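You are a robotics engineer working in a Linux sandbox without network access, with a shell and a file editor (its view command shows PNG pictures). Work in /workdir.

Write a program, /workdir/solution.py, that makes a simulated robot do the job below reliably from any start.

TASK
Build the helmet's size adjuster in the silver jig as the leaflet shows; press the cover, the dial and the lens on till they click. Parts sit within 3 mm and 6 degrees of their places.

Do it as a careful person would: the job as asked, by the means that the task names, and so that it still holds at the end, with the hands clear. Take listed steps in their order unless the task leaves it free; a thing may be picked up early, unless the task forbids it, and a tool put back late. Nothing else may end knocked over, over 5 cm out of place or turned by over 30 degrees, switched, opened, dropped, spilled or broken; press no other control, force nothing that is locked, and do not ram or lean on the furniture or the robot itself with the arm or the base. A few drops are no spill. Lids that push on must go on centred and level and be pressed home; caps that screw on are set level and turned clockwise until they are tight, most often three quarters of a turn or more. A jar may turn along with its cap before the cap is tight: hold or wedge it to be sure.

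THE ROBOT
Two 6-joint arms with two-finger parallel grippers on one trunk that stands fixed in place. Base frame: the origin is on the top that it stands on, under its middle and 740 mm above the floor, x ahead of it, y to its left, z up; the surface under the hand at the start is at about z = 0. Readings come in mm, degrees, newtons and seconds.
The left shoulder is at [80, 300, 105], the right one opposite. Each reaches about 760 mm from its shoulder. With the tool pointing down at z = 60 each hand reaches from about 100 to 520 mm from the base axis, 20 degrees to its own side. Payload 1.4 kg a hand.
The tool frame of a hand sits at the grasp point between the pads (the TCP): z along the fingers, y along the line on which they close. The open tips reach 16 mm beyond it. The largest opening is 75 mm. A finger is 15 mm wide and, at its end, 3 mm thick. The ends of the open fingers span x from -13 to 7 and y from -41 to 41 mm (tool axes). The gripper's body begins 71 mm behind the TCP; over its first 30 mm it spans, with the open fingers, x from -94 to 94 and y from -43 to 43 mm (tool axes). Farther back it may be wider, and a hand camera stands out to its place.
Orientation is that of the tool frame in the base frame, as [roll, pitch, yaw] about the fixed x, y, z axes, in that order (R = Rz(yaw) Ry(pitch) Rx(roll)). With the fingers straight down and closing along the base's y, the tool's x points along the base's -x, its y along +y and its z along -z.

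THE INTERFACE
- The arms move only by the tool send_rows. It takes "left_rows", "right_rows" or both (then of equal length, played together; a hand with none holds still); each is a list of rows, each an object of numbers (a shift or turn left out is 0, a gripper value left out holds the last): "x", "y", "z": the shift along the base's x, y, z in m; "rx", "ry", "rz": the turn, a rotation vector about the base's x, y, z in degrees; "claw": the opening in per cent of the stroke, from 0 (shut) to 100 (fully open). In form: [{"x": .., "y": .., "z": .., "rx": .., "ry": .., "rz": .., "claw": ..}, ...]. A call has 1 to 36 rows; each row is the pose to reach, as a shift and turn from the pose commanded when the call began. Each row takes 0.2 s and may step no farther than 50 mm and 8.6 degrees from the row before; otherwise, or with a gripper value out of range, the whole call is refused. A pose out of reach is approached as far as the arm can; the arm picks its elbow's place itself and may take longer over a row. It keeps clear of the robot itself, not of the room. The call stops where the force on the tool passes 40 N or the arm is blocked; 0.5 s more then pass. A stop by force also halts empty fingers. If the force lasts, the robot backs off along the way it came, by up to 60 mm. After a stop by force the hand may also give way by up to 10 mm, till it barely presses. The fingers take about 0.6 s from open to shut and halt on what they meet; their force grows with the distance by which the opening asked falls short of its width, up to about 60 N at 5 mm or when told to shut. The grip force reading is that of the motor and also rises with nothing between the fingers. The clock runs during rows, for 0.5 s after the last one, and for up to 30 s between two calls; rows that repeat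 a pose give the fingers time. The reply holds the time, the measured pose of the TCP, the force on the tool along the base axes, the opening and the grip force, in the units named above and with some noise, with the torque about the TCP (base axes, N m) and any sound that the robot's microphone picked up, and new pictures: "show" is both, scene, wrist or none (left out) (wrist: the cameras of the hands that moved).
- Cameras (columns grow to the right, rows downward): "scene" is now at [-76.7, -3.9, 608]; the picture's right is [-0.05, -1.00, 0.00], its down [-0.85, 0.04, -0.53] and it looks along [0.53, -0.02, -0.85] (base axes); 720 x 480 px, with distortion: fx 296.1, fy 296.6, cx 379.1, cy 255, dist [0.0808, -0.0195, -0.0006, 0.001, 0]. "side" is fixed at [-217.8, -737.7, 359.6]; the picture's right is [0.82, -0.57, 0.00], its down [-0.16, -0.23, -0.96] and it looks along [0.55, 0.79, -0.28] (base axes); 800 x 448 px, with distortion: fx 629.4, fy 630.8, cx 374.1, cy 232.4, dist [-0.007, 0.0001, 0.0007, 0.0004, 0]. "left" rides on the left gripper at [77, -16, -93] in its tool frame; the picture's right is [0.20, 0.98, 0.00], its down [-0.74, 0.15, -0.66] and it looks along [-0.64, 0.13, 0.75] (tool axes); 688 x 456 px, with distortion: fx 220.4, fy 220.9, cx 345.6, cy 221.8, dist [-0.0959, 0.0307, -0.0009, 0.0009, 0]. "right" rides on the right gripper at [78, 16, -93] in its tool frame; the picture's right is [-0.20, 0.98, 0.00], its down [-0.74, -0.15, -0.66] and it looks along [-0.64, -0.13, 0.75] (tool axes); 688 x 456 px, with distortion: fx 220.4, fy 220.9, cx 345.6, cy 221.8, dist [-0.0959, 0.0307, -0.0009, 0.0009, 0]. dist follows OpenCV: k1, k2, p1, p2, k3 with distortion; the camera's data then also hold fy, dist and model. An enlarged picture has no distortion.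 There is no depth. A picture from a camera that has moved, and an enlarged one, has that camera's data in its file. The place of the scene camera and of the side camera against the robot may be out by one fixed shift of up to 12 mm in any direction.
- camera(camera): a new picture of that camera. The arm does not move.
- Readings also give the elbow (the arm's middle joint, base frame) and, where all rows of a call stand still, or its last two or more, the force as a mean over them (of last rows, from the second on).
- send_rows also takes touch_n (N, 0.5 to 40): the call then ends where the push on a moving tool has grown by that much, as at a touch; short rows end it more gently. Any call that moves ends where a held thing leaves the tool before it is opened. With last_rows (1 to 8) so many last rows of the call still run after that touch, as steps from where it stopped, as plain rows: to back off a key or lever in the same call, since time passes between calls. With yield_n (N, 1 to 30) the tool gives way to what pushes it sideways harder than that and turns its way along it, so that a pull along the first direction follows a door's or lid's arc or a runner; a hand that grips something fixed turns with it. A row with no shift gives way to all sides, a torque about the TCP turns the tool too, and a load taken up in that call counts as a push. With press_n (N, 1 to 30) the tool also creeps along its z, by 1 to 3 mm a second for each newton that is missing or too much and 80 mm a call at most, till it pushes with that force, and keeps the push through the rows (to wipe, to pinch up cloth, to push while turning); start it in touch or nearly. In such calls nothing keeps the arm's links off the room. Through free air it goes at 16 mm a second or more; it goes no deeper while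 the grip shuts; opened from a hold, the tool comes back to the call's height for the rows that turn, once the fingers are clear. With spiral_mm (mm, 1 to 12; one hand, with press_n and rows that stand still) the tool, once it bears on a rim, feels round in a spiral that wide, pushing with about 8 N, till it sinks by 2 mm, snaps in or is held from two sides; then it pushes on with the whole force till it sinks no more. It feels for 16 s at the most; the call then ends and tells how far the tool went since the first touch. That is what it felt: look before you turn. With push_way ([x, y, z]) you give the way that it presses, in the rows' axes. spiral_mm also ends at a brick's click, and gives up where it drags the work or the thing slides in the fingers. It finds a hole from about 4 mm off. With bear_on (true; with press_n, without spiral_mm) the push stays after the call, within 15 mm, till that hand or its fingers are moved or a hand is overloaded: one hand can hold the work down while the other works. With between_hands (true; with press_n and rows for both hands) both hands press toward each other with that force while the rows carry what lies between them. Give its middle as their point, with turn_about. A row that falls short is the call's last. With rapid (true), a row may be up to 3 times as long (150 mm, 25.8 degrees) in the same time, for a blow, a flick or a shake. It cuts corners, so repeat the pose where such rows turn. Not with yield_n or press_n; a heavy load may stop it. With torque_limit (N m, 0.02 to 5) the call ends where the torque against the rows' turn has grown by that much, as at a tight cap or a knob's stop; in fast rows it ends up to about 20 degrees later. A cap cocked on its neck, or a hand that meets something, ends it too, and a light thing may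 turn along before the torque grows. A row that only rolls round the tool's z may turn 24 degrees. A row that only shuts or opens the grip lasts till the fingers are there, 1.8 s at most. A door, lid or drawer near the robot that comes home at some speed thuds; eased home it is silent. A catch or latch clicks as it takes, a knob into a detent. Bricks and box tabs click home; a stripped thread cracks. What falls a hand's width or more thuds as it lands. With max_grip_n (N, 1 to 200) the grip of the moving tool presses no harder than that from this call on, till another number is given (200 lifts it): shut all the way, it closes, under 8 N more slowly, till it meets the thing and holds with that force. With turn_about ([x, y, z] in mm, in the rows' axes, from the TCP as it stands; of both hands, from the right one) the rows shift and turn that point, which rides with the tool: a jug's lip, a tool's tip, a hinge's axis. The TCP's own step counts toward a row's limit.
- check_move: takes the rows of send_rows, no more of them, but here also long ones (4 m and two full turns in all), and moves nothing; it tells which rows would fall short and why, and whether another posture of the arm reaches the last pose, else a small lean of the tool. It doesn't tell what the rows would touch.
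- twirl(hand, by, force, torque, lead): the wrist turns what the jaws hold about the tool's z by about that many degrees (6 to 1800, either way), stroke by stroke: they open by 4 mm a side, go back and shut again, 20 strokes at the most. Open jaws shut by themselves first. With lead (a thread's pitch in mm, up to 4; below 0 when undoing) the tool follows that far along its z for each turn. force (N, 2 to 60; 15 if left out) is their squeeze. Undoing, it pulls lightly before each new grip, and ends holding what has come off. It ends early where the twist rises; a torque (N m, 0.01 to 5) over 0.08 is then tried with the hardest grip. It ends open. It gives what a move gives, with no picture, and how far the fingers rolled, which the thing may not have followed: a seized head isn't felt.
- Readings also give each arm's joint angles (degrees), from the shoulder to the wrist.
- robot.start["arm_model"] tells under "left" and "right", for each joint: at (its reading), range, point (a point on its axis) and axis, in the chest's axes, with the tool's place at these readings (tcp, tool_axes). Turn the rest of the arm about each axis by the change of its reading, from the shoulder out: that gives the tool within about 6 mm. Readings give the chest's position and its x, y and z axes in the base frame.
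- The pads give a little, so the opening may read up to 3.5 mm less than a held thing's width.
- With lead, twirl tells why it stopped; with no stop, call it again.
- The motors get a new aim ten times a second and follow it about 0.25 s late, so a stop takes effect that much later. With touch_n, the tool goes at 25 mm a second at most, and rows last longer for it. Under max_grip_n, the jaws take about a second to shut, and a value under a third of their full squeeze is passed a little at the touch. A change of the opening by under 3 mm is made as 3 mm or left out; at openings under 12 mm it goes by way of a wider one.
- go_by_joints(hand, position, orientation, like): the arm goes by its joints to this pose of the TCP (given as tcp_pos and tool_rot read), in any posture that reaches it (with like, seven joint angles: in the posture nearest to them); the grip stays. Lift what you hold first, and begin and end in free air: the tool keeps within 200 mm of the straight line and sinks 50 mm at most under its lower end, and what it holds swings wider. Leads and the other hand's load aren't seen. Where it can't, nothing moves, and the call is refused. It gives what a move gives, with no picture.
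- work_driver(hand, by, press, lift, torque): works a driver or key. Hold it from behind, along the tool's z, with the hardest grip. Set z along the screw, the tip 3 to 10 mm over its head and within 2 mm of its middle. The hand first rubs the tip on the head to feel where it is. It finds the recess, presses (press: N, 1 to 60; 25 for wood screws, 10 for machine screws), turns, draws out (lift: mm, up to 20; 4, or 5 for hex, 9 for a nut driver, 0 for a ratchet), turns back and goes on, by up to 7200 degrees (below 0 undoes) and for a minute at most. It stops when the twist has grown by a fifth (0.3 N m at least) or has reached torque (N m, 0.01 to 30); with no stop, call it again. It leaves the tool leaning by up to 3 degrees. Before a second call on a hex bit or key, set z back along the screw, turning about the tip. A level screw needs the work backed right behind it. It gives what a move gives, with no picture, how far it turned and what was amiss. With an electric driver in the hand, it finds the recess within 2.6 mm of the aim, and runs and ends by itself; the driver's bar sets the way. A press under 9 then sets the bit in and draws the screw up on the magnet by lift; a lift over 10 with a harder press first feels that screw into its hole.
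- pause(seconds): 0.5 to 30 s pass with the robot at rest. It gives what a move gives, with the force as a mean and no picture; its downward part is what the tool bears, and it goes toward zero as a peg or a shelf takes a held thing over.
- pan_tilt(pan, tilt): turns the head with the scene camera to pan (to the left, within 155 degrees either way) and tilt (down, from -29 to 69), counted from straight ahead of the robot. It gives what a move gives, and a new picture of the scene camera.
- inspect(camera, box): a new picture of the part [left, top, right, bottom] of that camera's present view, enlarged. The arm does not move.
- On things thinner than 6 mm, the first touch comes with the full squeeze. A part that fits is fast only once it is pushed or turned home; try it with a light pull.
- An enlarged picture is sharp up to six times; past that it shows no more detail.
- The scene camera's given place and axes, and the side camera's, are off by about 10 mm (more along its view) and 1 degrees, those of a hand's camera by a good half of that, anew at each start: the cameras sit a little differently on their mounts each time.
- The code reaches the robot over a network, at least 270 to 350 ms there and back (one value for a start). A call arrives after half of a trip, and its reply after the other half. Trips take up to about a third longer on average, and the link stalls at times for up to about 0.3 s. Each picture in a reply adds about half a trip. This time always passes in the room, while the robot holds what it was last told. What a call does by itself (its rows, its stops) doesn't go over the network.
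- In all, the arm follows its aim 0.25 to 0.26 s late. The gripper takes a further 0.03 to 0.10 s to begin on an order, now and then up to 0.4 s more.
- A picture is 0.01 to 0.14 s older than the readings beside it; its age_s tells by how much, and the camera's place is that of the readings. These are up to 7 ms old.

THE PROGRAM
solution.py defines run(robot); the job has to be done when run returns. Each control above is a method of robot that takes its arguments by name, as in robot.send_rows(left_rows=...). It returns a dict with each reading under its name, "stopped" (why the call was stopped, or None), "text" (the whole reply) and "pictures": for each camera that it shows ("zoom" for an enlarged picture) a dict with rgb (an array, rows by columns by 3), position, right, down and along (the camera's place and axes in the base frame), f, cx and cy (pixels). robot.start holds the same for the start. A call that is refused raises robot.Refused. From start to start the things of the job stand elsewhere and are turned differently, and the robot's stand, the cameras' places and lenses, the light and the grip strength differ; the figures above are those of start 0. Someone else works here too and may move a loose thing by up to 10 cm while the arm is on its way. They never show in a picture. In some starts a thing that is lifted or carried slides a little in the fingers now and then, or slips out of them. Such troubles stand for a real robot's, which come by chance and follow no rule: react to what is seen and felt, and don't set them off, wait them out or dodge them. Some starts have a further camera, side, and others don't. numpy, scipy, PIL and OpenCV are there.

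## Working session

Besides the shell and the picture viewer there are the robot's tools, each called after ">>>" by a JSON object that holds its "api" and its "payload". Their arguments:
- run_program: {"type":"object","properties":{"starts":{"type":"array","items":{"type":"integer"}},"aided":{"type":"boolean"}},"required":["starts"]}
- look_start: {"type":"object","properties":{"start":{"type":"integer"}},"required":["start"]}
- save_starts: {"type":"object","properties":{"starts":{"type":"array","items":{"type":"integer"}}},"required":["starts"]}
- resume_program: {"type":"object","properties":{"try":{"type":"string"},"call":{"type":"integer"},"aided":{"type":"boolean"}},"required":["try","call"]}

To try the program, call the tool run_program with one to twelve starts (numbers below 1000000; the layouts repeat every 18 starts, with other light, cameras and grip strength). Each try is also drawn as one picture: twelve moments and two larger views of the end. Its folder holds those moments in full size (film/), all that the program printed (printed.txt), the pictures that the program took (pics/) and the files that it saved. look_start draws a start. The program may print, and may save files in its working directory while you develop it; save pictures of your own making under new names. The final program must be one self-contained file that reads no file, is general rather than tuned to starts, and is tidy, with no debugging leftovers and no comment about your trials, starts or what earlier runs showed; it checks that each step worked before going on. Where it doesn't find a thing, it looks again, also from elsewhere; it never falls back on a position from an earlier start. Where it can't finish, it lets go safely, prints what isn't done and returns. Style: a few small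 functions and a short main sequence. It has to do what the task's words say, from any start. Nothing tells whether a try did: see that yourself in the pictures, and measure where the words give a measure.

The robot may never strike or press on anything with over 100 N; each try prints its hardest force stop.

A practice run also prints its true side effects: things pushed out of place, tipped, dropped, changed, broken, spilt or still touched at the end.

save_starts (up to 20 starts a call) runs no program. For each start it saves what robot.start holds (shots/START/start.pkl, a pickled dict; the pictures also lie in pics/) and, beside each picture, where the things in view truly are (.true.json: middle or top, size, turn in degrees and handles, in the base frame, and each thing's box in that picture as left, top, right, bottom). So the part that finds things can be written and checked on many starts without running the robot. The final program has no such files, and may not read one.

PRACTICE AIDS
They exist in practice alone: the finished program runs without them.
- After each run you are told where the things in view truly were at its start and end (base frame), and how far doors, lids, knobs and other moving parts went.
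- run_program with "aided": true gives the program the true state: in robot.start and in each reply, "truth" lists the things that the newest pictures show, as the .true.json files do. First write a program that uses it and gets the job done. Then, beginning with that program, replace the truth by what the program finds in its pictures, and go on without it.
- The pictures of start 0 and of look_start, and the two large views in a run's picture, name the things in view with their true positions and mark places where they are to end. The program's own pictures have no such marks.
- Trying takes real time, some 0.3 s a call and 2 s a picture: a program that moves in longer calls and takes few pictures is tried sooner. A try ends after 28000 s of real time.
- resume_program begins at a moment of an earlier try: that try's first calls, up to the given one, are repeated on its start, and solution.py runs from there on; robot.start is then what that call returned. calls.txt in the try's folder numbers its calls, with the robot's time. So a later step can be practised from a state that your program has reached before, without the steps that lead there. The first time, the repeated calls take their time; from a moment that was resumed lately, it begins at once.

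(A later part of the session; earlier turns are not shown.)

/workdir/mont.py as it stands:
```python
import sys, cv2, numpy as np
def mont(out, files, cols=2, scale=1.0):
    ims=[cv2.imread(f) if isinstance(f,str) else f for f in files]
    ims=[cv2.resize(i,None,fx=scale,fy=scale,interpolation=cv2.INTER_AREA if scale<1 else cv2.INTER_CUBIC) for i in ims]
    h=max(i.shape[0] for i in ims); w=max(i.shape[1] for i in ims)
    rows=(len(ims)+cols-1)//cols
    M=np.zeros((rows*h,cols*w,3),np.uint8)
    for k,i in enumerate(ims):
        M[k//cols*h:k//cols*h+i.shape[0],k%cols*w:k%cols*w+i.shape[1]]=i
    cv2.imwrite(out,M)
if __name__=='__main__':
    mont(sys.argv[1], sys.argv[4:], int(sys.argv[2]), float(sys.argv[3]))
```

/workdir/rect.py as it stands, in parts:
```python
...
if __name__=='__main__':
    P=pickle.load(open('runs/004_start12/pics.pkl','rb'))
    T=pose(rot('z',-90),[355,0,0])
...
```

View /workdir/v/a.png

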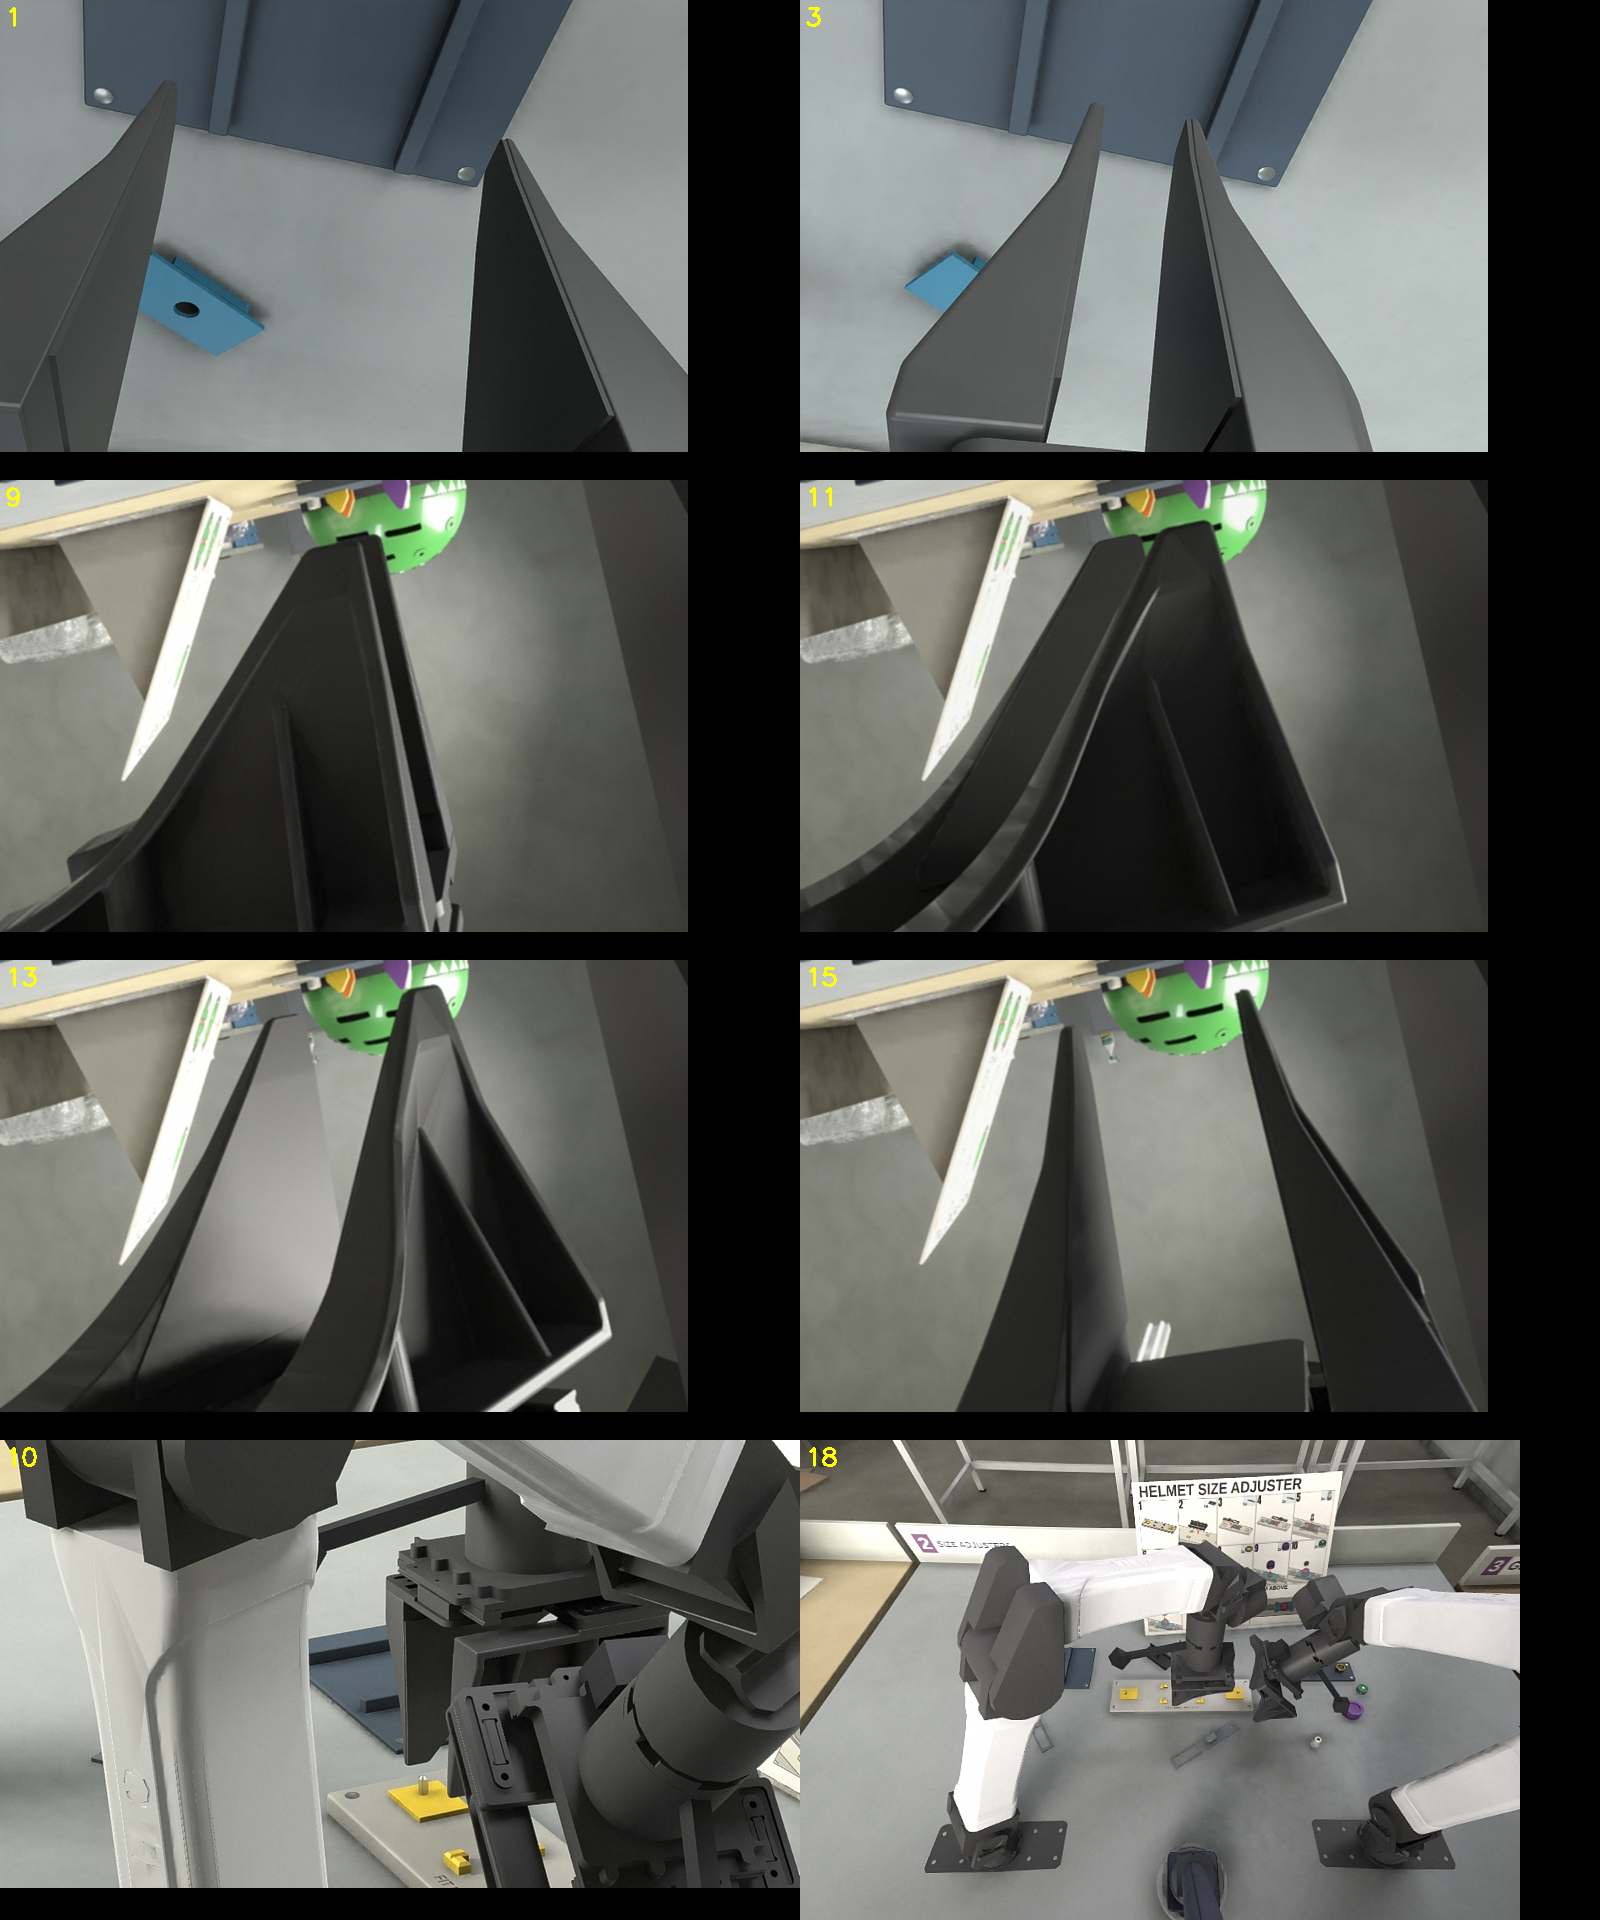

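```bash
cd /workdir; cat > src/a_geom.py <<'EOF'
import math

import cv2
import numpy as np
from scipy.spatial import ConvexHull
from scipy.spatial.transform import Rotation


# ---------------------------------------------------------------- poses (4 x 4, mm and degrees)

def rot(axis, degrees):
    axis = np.eye(3)["xyz".index(axis)] if isinstance(axis, str) else np.asarray(axis, float)
    return cv2.Rodrigues(axis * math.radians(degrees))[0]


def rotvec(R):
    return Rotation.from_matrix(R).as_rotvec(degrees=True)


def pose(R=None, p=(0, 0, 0)):
    T = np.eye(4)
    if R is not None:
        T[:3, :3] = R
    T[:3, 3] = p
    return T


def inv(T):
    return pose(T[:3, :3].T, -T[:3, :3].T @ T[:3, 3])


def apply(T, points):
    return np.asarray(points, float) @ T[:3, :3].T + T[:3, 3]


def moved(T, step):
    """T shifted by step[:3] and turned about its own origin by step[3:], both along the outer axes."""
    step = np.r_[step, 0, 0, 0][:6]
    return pose(rot(step[3:], 1) @ T[:3, :3], T[:3, 3] + step[:3])


def gap(A, B):
    """The step that moves A to B."""
    return np.r_[B[:3, 3] - A[:3, 3], rotvec(B[:3, :3] @ A[:3, :3].T)]


def norm(v):
    return float(np.linalg.norm(v))


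def unit(v):
    return v / np.maximum(np.linalg.norm(v, axis=-1, keepdims=True), 1e-9)


def yaw_of(T):
    return math.degrees(math.atan2(T[1, 0], T[0, 0]))


def tilt_of(T):
    return math.degrees(math.acos(np.clip(T[2, 2], -1, 1)))


def upright(p, yaw=0.0):
    return pose(rot("z", yaw), p)
EOF
cat > src/b_vision.py <<'EOF'


# ---------------------------------------------------------------- shapes and their fit to pictures

class Shape:
    """The sharp edges of a thing, and the convex solids that it is made of."""

    def __init__(self, spacing=1.0):
        self.spacing = spacing
        self.points, self.tangents = np.zeros((0, 3)), np.zeros((0, 3))
        self.limbs, self.solids = [], []

    def add(self, points, tangents):
        self.points = np.vstack([self.points, points])
        self.tangents = np.vstack([self.tangents, np.broadcast_to(tangents, points.shape)])

    def line(self, *corners):
        for a, b in zip(np.array(corners[:-1], float), np.array(corners[1:], float)):
            n = max(1, int(norm(b - a) / self.spacing + 0.37))
            self.add(a + np.outer((np.arange(n) + 1) / (n + 1), b - a), unit(b - a))

    def loop(self, corners):
        self.line(*corners, corners[0])

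    def circle(self, r, z, x=0.0, y=0.0):
        a = np.linspace(0, 2 * np.pi, 8 * int(r / self.spacing + 1.37), endpoint=False)
        self.add(np.c_[x + r * np.cos(a), y + r * np.sin(a), z + 0 * a], np.c_[-np.sin(a), np.cos(a), 0 * a])

    def solid(self, corners):
        corners = np.array(corners, float)
        faces = np.unique(ConvexHull(corners).equations.round(5), axis=0)
        self.solids.append((faces[:, :3], -faces[:, 3], corners))

    def stack(self, *loops, edges=True):
        """A convex solid through level outlines, given from the bottom up."""
        self.solid(np.vstack(loops))
        if edges:
            for corners in loops:
                self.loop(corners)
            for column in zip(*loops):
                self.line(*column)

    def drum(self, r, bottom, top, x=0.0, y=0.0, chamfer=0.0, limb=True):
        """An upright cylinder; its outline depends on the viewpoint."""
        a = np.linspace(0, 2 * np.pi, 20, endpoint=False)
        levels = [(r, bottom), (r, top - chamfer), (r - chamfer, top)]
        self.solid(np.vstack([np.c_[x + s * np.cos(a), y + s * np.sin(a), z + 0 * a] for s, z in levels]))
        if limb:
            self.limbs.append((x, y, r, bottom, top - chamfer))

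    def outline(self, eye):
        """Points and tangents of all edges, for an eye given in the shape's own frame."""
        points, tangents = [self.points], [self.tangents]
        for x, y, r, bottom, top in self.limbs:
            spread = math.acos(min(1.0, r / math.hypot(eye[0] - x, eye[1] - y)))
            z = np.linspace(bottom, top, int((top - bottom) / self.spacing + 2.37))[1:-1]
            for a in math.atan2(eye[1] - y, eye[0] - x) + np.array([-spread, spread]):
                points.append(np.c_[x + r * math.cos(a) + 0 * z, y + r * math.sin(a) + 0 * z, z])
                tangents.append(np.tile([0.0, 0.0, 1.0], (len(z), 1)))
        return np.vstack(points), np.vstack(tangents)

    def hides(self, points, eye, grow):
        hidden = np.zeros(len(points), bool)
        for normals, offsets, _ in self.solids:
            along = (eye - points) @ normals.T
            t = (offsets + grow - points @ normals.T) / np.where(np.abs(along) < 1e-9, 1e-9, along)
            enter = np.where(along < -1e-9, t, 0).max(axis=1)
            hidden |= np.maximum(enter, 0) < np.where(along > -1e-9, t, 1).min(axis=1)
        return hidden

    def distance(self, points):
        """About how far points lie outside the shape (below 0 inside)."""
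        return np.min([(points @ normals.T - offsets).max(axis=-1) for normals, offsets, _ in self.solids], axis=0)

    def corners(self):
        return np.vstack([corners for _, _, corners in self.solids])


def rect(x0, x1, y0, y1, z, inset=0.0):
    (x0, x1), (y0, y1) = sorted((x0, x1)), sorted((y0, y1))
    return [(x0 + inset, y0 + inset, z), (x1 - inset, y0 + inset, z),
            (x1 - inset, y1 - inset, z), (x0 + inset, y1 - inset, z)]


class View:
    """An undistorted picture, its camera's pose, and the (shape, pose, margin) of what may hide things in it."""

    def __init__(self, picture, T, screens=()):
        self.rgb, self.T, self.screens = picture["rgb"], T, list(screens)
        self.f, self.centre = picture["f"], np.array([picture["cx"], picture["cy"]])
        mix = np.array([[1 / 3, 1, 0.5], [1 / 3, -1, 0.5], [1 / 3, 0, -1]], np.float32)
        self.image = cv2.GaussianBlur(self.rgb.astype(np.float32) @ mix, (0, 0), 0.8)
        self.size = np.array(self.rgb.shape[1::-1])
        self.grain = float(np.median(np.linalg.norm(self.image[::4, 2::4] - self.image[::4, :-2:4], axis=2))) / 2

    def project(self, points):
        c = apply(inv(self.T), points)
        return c[:, :2] / np.maximum(c[:, 2:], 1.0) * self.f + self.centre, c

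    def rays(self, pixels):
        flat = (np.atleast_2d(pixels) - self.centre) / self.f
        return unit(np.c_[flat, np.ones(len(flat))] @ self.T[:3, :3].T)

    def on_level(self, pixels, z):
        rays = self.rays(pixels)
        return self.T[:3, 3] + rays * ((z - self.T[2, 3]) / np.minimum(rays[:, 2:], -1e-3))

    def contains(self, pixels, border=3):
        return ((pixels >= border) & (pixels < self.size - border)).all(axis=1)

    def visible(self, shape, T):
        """The edge points and tangents of a shape that show in the picture, in the shape's frame."""
        eye = self.T[:3, 3]
        points, tangents = shape.outline(apply(inv(T), eye))
        keep = np.flatnonzero(self.contains(self.project(apply(T, points))[0]))
        for other, place, grow in [(shape, T, -0.08)] + self.screens:
            to_other = inv(place)
            keep = keep[~other.hides(apply(to_other @ T, points[keep]), apply(to_other, eye), grow)]
        return points[keep], tangents[keep]

    def edge_frames(self, points, tangents):
        """Pixels and unit normals of edge points, and the pixels that each moves across its edge per mm."""
        pixels, c = self.project(points)
        along = unit(self.project(points + 0.1 * tangents)[0] - pixels)
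        normals = np.c_[-along[:, 1], along[:, 0]]
        slope = np.c_[normals, -(normals * c[:, :2]).sum(axis=1) / c[:, 2]] * self.f / c[:, 2:]
        return pixels, normals, slope @ self.T[:3, :3].T

    def edges_across(self, pixels, normals, reach):
        """Offsets and strengths (0 to 1) of the picture's edges along each normal."""
        steps = np.arange(-reach - 2, reach + 3, dtype=np.float32)
        along = np.c_[normals[:, 1], -normals[:, 0]]
        profile = 0
        for side in (-1.5, 0, 1.5):
            at = ((pixels + side * along)[:, None] + steps[:, None] * normals[:, None]).astype(np.float32)
            profile = profile + cv2.remap(self.image, at[..., 0], at[..., 1], cv2.INTER_LINEAR,
                                          borderMode=cv2.BORDER_REPLICATE) / 3
        slope = np.linalg.norm(profile[:, 2:] - profile[:, :-2], axis=2) / 2
        before, g, after = slope[:, :-2], slope[:, 1:-1], slope[:, 2:]
        offsets = steps[2:-2] + np.clip(0.5 * (before - after) / np.minimum(before + after - 2 * g, -1e-6), -0.5, 0.5)
        strength = g ** 2 / (g ** 2 + (0.6 + 2 * self.grain) ** 2)
        rival = cv2.dilate(g, np.ones((1, 11), np.uint8))
        return offsets, strength * np.sqrt(g / (rival + 1e-6)) * ((g >= before) & (g > after))

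    def match(self, points, tangents, spread):
        """For each edge point: how far the picture's edge lies from it, how sure that is, and its slope."""
        pixels, normals, slope = self.edge_frames(points, tangents)
        offsets, strength = self.edges_across(pixels, normals, int(2.5 * spread + 2))
        likely = strength * np.exp(-0.5 * (offsets / spread) ** 2)
        total = likely.sum(axis=1)
        return (likely * offsets).sum(axis=1) / (total + 1e-9), total / (total + 0.3), slope, likely.max(axis=1)

    def slide(self, shape, T, reach):
        """T shifted across the line of sight, by up to reach mm, to where most of its edges show; and that share."""
        points, tangents = self.visible(shape, T)
        if len(points) < 10:
            return T, 0.0
        pixels, normals, _ = self.edge_frames(apply(T, points), tangents @ T[:3, :3].T)
        scale = self.f / self.project(T[None, :3, 3])[1][0, 2]
        r = int(reach * scale / 2) + 1
        maps = np.pad(self.edge_maps(), ((0, 0), (r, r), (r, r)))
        kinds = np.round(np.arctan2(normals[:, 1], normals[:, 0]) / np.pi * len(maps)).astype(int) % len(maps)
        votes = sum(maps[k, v:v + 2 * r + 1, u:u + 2 * r + 1] for k, (u, v) in zip(kinds, (pixels / 2).astype(int)))
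        v, u = np.unravel_index(votes.argmax(), votes.shape)
        return moved(T, self.T[:3, :2] @ [u - r, v - r] * 2 / scale), votes.max() / len(points)

    def edge_maps(self):
        if not hasattr(self, "maps"):
            self.maps = edge_maps(cv2.resize(self.image, None, fx=0.5, fy=0.5, interpolation=cv2.INTER_AREA),
                                  1.0 + 2 * self.grain)
        return self.maps


def edge_maps(image, faint, kinds=12):
    """For each direction, how clearly an edge with that normal passes near each pixel (about 0 to 1)."""
    gx, gy = cv2.Sobel(image, -1, 1, 0, scale=1 / 8), cv2.Sobel(image, -1, 0, 1, scale=1 / 8)
    xx, yy, xy = (gx * gx).sum(axis=2), (gy * gy).sum(axis=2), (gx * gy).sum(axis=2)
    power, angle = xx + yy, 0.5 * np.arctan2(2 * xy, xx - yy)
    strength = power / (power + faint ** 2 + 0.7 * cv2.blur(power, (7, 7)))
    maps = [cv2.dilate(strength * np.cos(angle - k * np.pi / kinds) ** 12, np.ones((2, 2), np.uint8))
            for k in range(kinds)]
    return np.array([m - 0.6 * cv2.blur(m, (15, 15)) for m in (cv2.GaussianBlur(m, (0, 0), 0.7) for m in maps)])


def fit(shape, views, T, doubt, spreads=(6, 4, 3, 2, 1.5, 1, 1), prior=None):
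    """Fit a pose to the edges in the views. doubt: how far (mm, degrees) it may be from the prior, along the axes
    of the world. Returns the pose and the share of the visible edges that the pictures confirm."""
    prior = T if prior is None else prior
    stiffness = np.diag(1 / np.square(doubt, dtype=float))
    share = 0.0
    for k, spread in enumerate(spreads):
        if k % 3 == 0:
            seen = [(view,) + view.visible(shape, T) for view in views]
            seen = [item for item in seen if len(item[1]) > 5]
            if not seen:
                return T, 0.0
        for _ in range(3):
            H, b, support = stiffness.copy(), stiffness @ gap(T, prior), []
            for view, points, tangents in seen:
                arms = points @ T[:3, :3].T
                offsets, weights, slope, best = view.match(arms + T[:3, 3], tangents @ T[:3, :3].T, spread)
                J = np.c_[slope, np.radians(np.cross(arms, slope))]
                weights = weights * min(1.0, 200 / len(points)) / spread ** 2
                H += J.T @ (J * weights[:, None])
                b += J.T @ (weights * offsets)
                support.append(best)
            T = moved(T, np.linalg.solve(H, b))
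            share = float(np.concatenate(support).mean())
    return T, share
EOF
cat > shp0.py <<'EOF'
def jig(d):
    s = Shape()
    s.stack(rect(-150,150,-40,40,0), rect(-150,150,-40,40,11.9), edges=False)
    for sx in (-1, 1):
        top = d['padR'] if sx > 0 else d['padL']
        lo = rect(sx*d['pad0'], sx*d['pad1'], -d['padw'], d['padw'], 12)
        s.stack(lo, rect(sx*d['pad0'], sx*d['pad1'], -d['padw'], d['padw'], top))
        pt = d['pinR'] if sx > 0 else d['pinL']
        s.drum(d['pinr'], top, pt, sx*d['pinx'], chamfer=d['pinc'])
        s.circle(d['pinr'], pt-d['pinc'], sx*d['pinx']); s.circle(d['pinr2'], pt, sx*d['pinx'])
        for sy in (-1, 1):
            s.circle(d['scr'], d['scz'], sx*d['scx'], sy*d['scy'])
            for x0,x1,y0,y1 in ((d['ax0'],d['ax1'],d['ay0'],d['ay1']),(d['bx0'],d['bx1'],d['by0'],d['by1'])):
                a=(sx*x0,sx*x1,sy*y0,sy*y1)
                s.stack(rect(*a,12),rect(*a,d['bz1']),rect(*a,d['bz2'],d['bc']))
    return s
JIG0=dict(padR=17,padL=14.4,pad0=94,pad1=132,padw=15,pinR=26,pinL=23.5,pinr=2.5,pinr2=1.3,pinx=120,pinc=1.2,scr=4,scz=12.1,scx=140,scy=31,ax0=28.5,ax1=40.5,ay0=16.5,ay1=22.5,bx0=40.4,bx1=46.5,by0=12.5,by1=22.5,bz1=16.5,bz2=18,bc=1.5)
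EOF
cat > devv.py <<'EOF'
exec(open('/workdir/src/a_geom.py').read()); exec(open('/workdir/src/b_vision.py').read())
import pickle,sys,time
from mont import mont
np.set_printoptions(precision=2, suppress=True, linewidth=200)
def campose(p):
    R=np.c_[p['right'], p['down'], p['along']]
    return pose(Rotation.from_matrix(R).as_matrix(), p['position'])
def undist(p,f=None):
    if 'dist' not in p: return p
    K=np.array([[p['f'],0,p['cx']],[0,p['fy'],p['cy']],[0,0,1]])
    K2=K.copy(); K2[1,1]=K2[0,0]
    return dict(p,rgb=cv2.undistort(p['rgb'],K,np.array(p['dist']),None,K2))
def draw(view, items, scale=1, crop=None):
    im=cv2.resize(view.rgb[:,:,::-1].copy(),None,fx=scale,fy=scale,interpolation=cv2.INTER_CUBIC)
    allp=[]
    for shape,T in items:
        p,t=view.visible(shape,T)
        if len(p)==0: continue
        px=view.project(apply(T,p))[0]
        best=view.match(apply(T,p),t@T[:3,:3].T,1.0)[3]
        allp.append(px)
        for u,b in zip(px,best):
            c=tuple(int(round(x)) for x in (u+.5)*scale-.5)
            cv2.circle(im,c,1 if scale>1.5 else 0,(0,255,0) if b>.4 else (0,0,255),-1)
    if crop and allp:
        a=np.vstack(allp)*scale; lo=np.maximum(a.min(0)-crop,0).astype(int); hi=(a.max(0)+crop).astype(int)
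        im=im[lo[1]:hi[1],lo[0]:hi[0]]
    return im
def bundle(builder, d, free, views, poses, doubt, spreads=(3,2,1.5,1.5,1,1,1,1), pd=1.0, priors=None):
    """views[i] sees shape at poses[i]; refines dims."""
    d=dict(d); d0=dict(d); poses=list(poses); priors=list(poses) if priors is None else priors; n=len(free)
    for sp in spreads:
      for it in range(2):
        s=builder(d); alt=[]
        for k in free:
            e=dict(d); e[k]+=1e-3; alt.append(builder(e))
        N=n+6*len(views); H=np.zeros((N,N)); b=np.zeros(N); sh=[]
        for j,k in enumerate(free): H[j,j]+=1/pd**2; b[j]+=(d0[k]-d[k])/pd**2
        for i,(v,T) in enumerate(zip(views,poses)):
            eye=apply(inv(T),v.T[:3,3]); P,Tn=s.outline(eye)
            keep=np.flatnonzero(v.contains(v.project(apply(T,P))[0]))
            for o,pl,g in [(s,T,-.08)]+v.screens:
                keep=keep[~o.hides(apply(inv(pl)@T,P[keep]),apply(inv(pl),v.T[:3,3]),g)]
            sl=slice(n+6*i,n+6*i+6); S=np.diag(1/np.square(doubt,dtype=float)); H[sl,sl]+=S; b[sl]+=S@gap(T,priors[i])
            if len(keep)<5: sh.append(0); continue
            arms=P[keep]@T[:3,:3].T
            off,w,slope,best=v.match(arms+T[:3,3],Tn[keep]@T[:3,:3].T,sp); w=w/sp**2
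            J=np.zeros((len(keep),n+6))
            for j,a in enumerate(alt):
                Q=a.outline(eye)[0]
                if Q.shape==P.shape: J[:,j]=(((Q-P)[keep]/1e-3@T[:3,:3].T)*slope).sum(1)
            J[:,n:]=np.c_[slope,np.radians(np.cross(arms,slope))]
            ix=np.r_[np.arange(n),np.arange(n+6*i,n+6*i+6)]
            H[np.ix_(ix,ix)]+=J.T@(J*w[:,None]); b[ix]+=J.T@(w*off); sh.append(best.mean())
        x=np.linalg.solve(H,b)
        for j,k in enumerate(free): d[k]+=x[j]
        poses=[moved(T,x[n+6*i:n+6*i+6]) for i,T in enumerate(poses)]
    sd=np.sqrt(np.diag(np.linalg.inv(H)))
    print('  '.join('%s=%.2f(%.2f)'%(k,d[k],sd[j]) for j,k in enumerate(free))); print('share',np.array(sh))
    return d,poses
EOF
cat > c1.py <<'EOF'
exec(open('devv.py').read()); exec(open('shp0.py').read())
P=pickle.load(open('runs/004_start12/pics.pkl','rb'))
s=jig(JIG0); T0=upright([355,0,0],-90)
views=[];poses=[];ids=[]
for i,p in enumerate(P):
    if p['tag'] in('jig','nest','pad') and p['cam']!='side':
        v=View(undist(p),campose(p))
        best=None
        for dy in (-4,0,4):
          for dz in (-8,0,8):
            T,sc=v.slide(s,moved(T0,[0,0,dz,0,0,dy]),25)
            if best is None or sc>best[1]: best=(T,sc)
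        T,sh=fit(s,[v],best[0],[20,20,20,5,5,5])
        print(i+1,p['cam'],p['tag'],round(best[1],2),round(sh,2),gap(T0,T))
        views.append(v);poses.append(T);ids.append(i+1)
pickle.dump((ids,poses),open('jigposes.pkl','wb'))
mont('v/a.png',[draw(views[ids.index(i)],[(s,poses[ids.index(i)])],1.6) for i in (3,8,10,13)],2,.7)
EOF
time python3 c1.py
```

```text
1 scene jig 0.35 0.55 [  1.47 -11.69   2.56   0.49  -1.29  -0.13]
2 scene jig 0.31 0.41 [  1.51 -12.71  -3.32  -2.34   1.03  -0.59]
3 scene jig 0.23 0.38 [ -4.44 -11.77   5.92   0.19   1.94  -0.33]
4 scene jig 0.28 0.5 [  1.86 -11.91   2.6    0.85   0.26   0.57]
6 left jig 0.2 0.5 [ -3.25  -2.35 -14.81  -0.32  -1.1   -2.79]
7 left nest 0.18 0.28 [-12.53   7.4    1.74   3.18   2.06  -0.2 ]
8 left pad 0.31 0.42 [-8.34 -4.63 -6.45 -0.69 -0.6  -2.89]
9 left jig 0.26 0.62 [ -1.83   7.64 -14.59  -0.45  -1.06  -2.5 ]
10 left nest 0.2 0.39 [ -0.92   8.3  -13.83   0.65  -6.14  -1.83]
11 left pad 0.36 0.51 [-2.12  4.85 -8.23 -1.58  0.69 -1.8 ]
12 left jig 0.28 0.61 [-13.24  -4.5   -5.19   1.58  -0.89  -2.17]
13 left nest 0.19 0.42 [-13.76  -1.59  -2.65  -0.46   3.23  -2.54]
14 left pad 0.45 0.17 [-17.42 -15.62   7.44   3.31  -1.73  -1.66]
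15 left jig 0.23 0.58 [-10.77  11.84  -7.07  -3.79  -1.28  -3.96]
16 left nest 0.19 0.4 [-12.66  11.81  -3.57  -0.29   2.51  -2.53]
17 left pad 0.25 0.49 [ -8.52   8.23 -11.47   1.53   0.11  -2.05]
18 left jig 0.28 0.67 [-16.26  -8.06 -15.37   1.08  -0.24  -2.68]
19 left nest 0.27 0.33 [-15.55   0.04  -8.2   -0.6   -0.51  -2.37]
20 left pad 0.27 0.08 [-15.58 -12.62  -3.91  -2.11   0.96  -0.67]
35 right jig 0.24 0.51 [-14.26  17.98  -1.62   0.71  -2.13   5.23]
36 right nest 0.18 0.24 [-19.25  16.71   4.47  -1.74   1.75   1.19]
37 right pad 0.2 0.13 [-1.69 27.35 -2.17 -0.22 -5.65  0.15]
38 right jig 0.18 0.57 [-18.34  13.38  -1.56   0.55  -1.39   5.19]
39 right nest 0.14 0.27 [-12.64  13.36  -6.44   0.94  -0.62   3.67]
40 right pad 0.25 0.5 [-16.89  13.29  -4.36  -1.     0.3    4.73]
41 right jig 0.22 0.41 [-16.3    6.16  13.28  -1.62  -2.31   2.21]
42 right nest 0.19 0.28 [-15.18  12.7    6.49  -0.17  -0.9    0.84]
43 right pad 0.21 0.16 [-22.6   18.99   3.36  -2.29   1.03   5.15]
44 right jig 0.18 0.4 [-17.17   9.66 -17.32  -3.63  -2.73   1.44]
45 right nest 0.12 0.24 [ -9.32  15.03 -30.33  -1.11  -9.58   3.5 ]
46 right pad 0.13 0.13 [-11.96   9.81  -3.37   0.97   0.25   0.1 ]
47 right jig 0.2 0.66 [-18.71  20.7   -0.14   0.44  -1.26   4.96]
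48 right nest 0.19 0.43 [-18.67   9.07   6.83  -0.22  -1.31   4.96]
49 right pad 0.2 0.08 [-22.75   9.83  -9.     0.55  -0.56   3.87]
real	0m6.472s
user	0m6.236s
sys	0m0.368s
```

View /workdir/v/a.png

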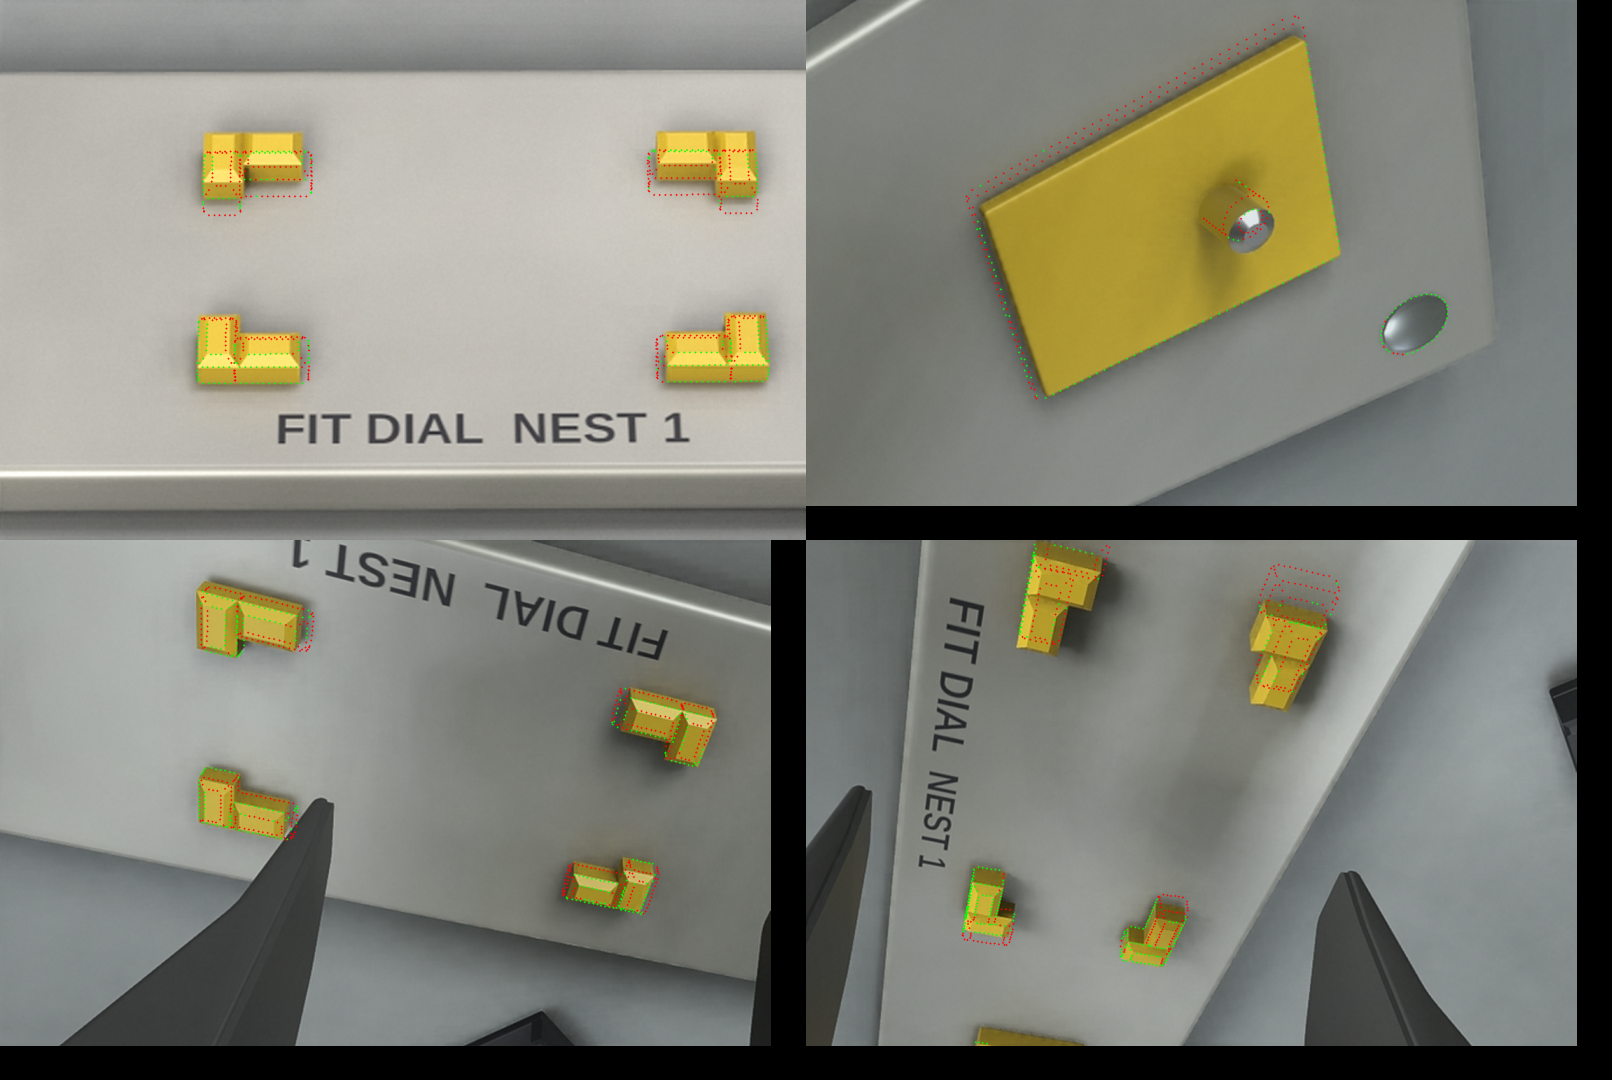

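```bash
cd /workdir; python3 - <<'EOF'
s=open('devv.py').read()
s=s.replace("""        for i,(v,T) in enumerate(zip(views,poses)):
            eye=""","""        for i,(vs,T) in enumerate(zip(views,poses)):
          sl=slice(n+6*i,n+6*i+6); S=np.diag(1/np.square(doubt,dtype=float)); H[sl,sl]+=S; b[sl]+=S@gap(T,priors[i])
          for v in (vs if isinstance(vs,list) else [vs]):
            eye=""")
s=s.replace("""            sl=slice(n+6*i,n+6*i+6); S=np.diag(1/np.square(doubt,dtype=float)); H[sl,sl]+=S; b[sl]+=S@gap(T,priors[i])
            if len""","            if len")
open('devv.py','w').write(s)
EOF
cat > c2.py <<'EOF'
exec(open('devv.py').read()); exec(open('shp0.py').read())
P=pickle.load(open('runs/004_start12/pics.pkl','rb'))
ids,poses=pickle.load(open('jigposes.pkl','rb'))
groups=[[1,2,3,4]]+[[i,i+1,i+2] for i in (6,9,12,15,18,35,38,41,44,47)]
V=[[View(undist(P[i-1]),campose(P[i-1])) for i in g] for g in groups]
T=[poses[ids.index(g[0])] for g in groups]
d=dict(JIG0,ax0=30,ax1=42,ay0=18,ay1=24,bx0=40.4,bx1=46.6,by0=13.7,by1=24,pinR=28,pinL=25.5,padw=14.3,bc=1.8,bz1=16.2)
free=[k for k in d if k not in('scx',)]
d,T=bundle(jig,d,free,[v[:1] for v in V],T,[20,20,20,5,5,5],spreads=(2,2,1.5,1,1),pd=.3)
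d,T=bundle(jig,d,free,V,T,[20,20,20,5,5,5],spreads=(4,4,3,3,2,2,1.5,1,1,1),pd=1)
T0=upright([355,0,0],-90)
for g,t in zip(groups,T): print(g,gap(T0,t))
pickle.dump((d,groups,T),open('jig2.pkl','wb'))
s=jig(d)
mont('v/a.png',[draw(V[a][b],[(s,T[a])],1.6) for a,b in ((0,2),(1,2),(2,1),(3,1))],2,.7)
EOF
time python3 c2.py
```

```text
padR=16.73(0.08)  padL=14.01(0.07)  pad0=93.61(0.04)  pad1=131.74(0.05)  padw=14.47(0.02)  pinR=25.77(0.13)  pinL=25.29(0.12)  pinr=2.40(0.03)  pinr2=1.41(0.06)  pinx=119.22(0.06)  pinc=2.07(0.12)  scr=3.78(0.02)  scz=11.99(0.07)  scy=30.80(0.04)  ax0=30.17(0.03)  ax1=41.64(0.06)  ay0=16.99(0.04)  ay1=23.74(0.04)  bx0=40.97(0.04)  bx1=46.66(0.04)  by0=13.48(0.04)  by1=23.73(0.05)  bz1=15.31(0.08)  bz2=15.91(0.06)  bc=0.06(0.03)
share [0.82 0.6  0.77 0.85 0.68 0.86 0.59 0.72 0.47 0.41 0.81]
padR=17.42(0.02)  padL=14.74(0.02)  pad0=93.45(0.01)  pad1=131.63(0.01)  padw=14.44(0.01)  pinR=25.39(0.04)  pinL=25.40(0.04)  pinr=2.58(0.01)  pinr2=1.35(0.01)  pinx=119.24(0.01)  pinc=1.39(0.04)  scr=3.97(0.01)  scz=12.16(0.02)  scy=31.08(0.01)  ax0=30.04(0.01)  ax1=39.90(0.01)  ay0=17.06(0.01)  ay1=23.83(0.01)  bx0=39.91(0.01)  bx1=46.71(0.01)  by0=13.45(0.01)  by1=23.82(0.01)  bz1=16.50(0.02)  bz2=16.50(0.02)  bc=-0.01(0.01)
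share [0.85 0.84 0.82 0.83 0.49 0.66 0.8  0.67 0.83 0.86 0.69 0.82 0.85 0.71 0.54 0.74 0.72 0.82 0.92 0.53 0.76 0.81 0.66 0.81 0.85 0.45 0.33 0.06 0.39 0.22 0.25 0.74 0.74 0.84]
[1, 2, 3, 4] [ -0.5  -11.78   4.19   0.43  -0.68  -0.17]
[6, 7, 8] [ -3.32  -2.15 -14.26   0.08  -0.12  -2.58]
[9, 10, 11] [ -1.97   7.87 -14.36  -0.41  -0.45  -2.57]
[12, 13, 14] [-11.82 -10.8  -10.55   0.48  -0.66  -2.58]
[15, 16, 17] [ -8.9   12.94 -12.81  -1.25  -0.82  -3.05]
[18, 19, 20] [-15.57  -8.07 -15.16   0.96  -0.24  -2.57]
[35, 36, 37] [-14.65  18.07  -1.27   0.57  -1.14   5.32]
[38, 39, 40] [-18.35  13.54  -1.35   0.37  -0.97   5.28]
[41, 42, 43] [-16.14   4.71  14.79  -2.3   -3.5    2.87]
[44, 45, 46] [-17.66   9.99 -18.19  -7.15   0.62   0.35]
[47, 48, 49] [-19.03  21.48  -0.5    0.69  -1.21   5.02]
real	0m11.805s
user	0m20.161s
sys	0m0.247s
```

```bash
cd /workdir; cat > crop.py <<'EOF'
import sys,pickle,cv2,numpy as np
from mont import mont
# crop.py run out cols  idx,x0,y0,x1,y1,scale,gain ...
P=pickle.load(open(sys.argv[1]+'/pics.pkl','rb'))
ims=[]
for a in sys.argv[4:]:
    i,x0,y0,x1,y1,s,g=[float(x) for x in a.split(',')]
    im=P[int(i)-1]['rgb'][int(y0):int(y1),int(x0):int(x1),::-1].astype(np.float32)*g
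    ims.append(cv2.resize(np.clip(im,0,255).astype(np.uint8),None,fx=s,fy=s,interpolation=cv2.INTER_CUBIC))
mont(sys.argv[2],ims,int(sys.argv[3]),1)
EOF
python3 crop.py runs/004_start12 v/a.png 3 10,165,25,285,115,4,1.3 13,370,40,490,160,4,1.3 21,300,25,420,145,4,2.5 21,410,55,530,175,4,2.5 21,280,220,440,430,2.3,3 22,110,110,230,230,4,2.5
```

```text
(no output)
```

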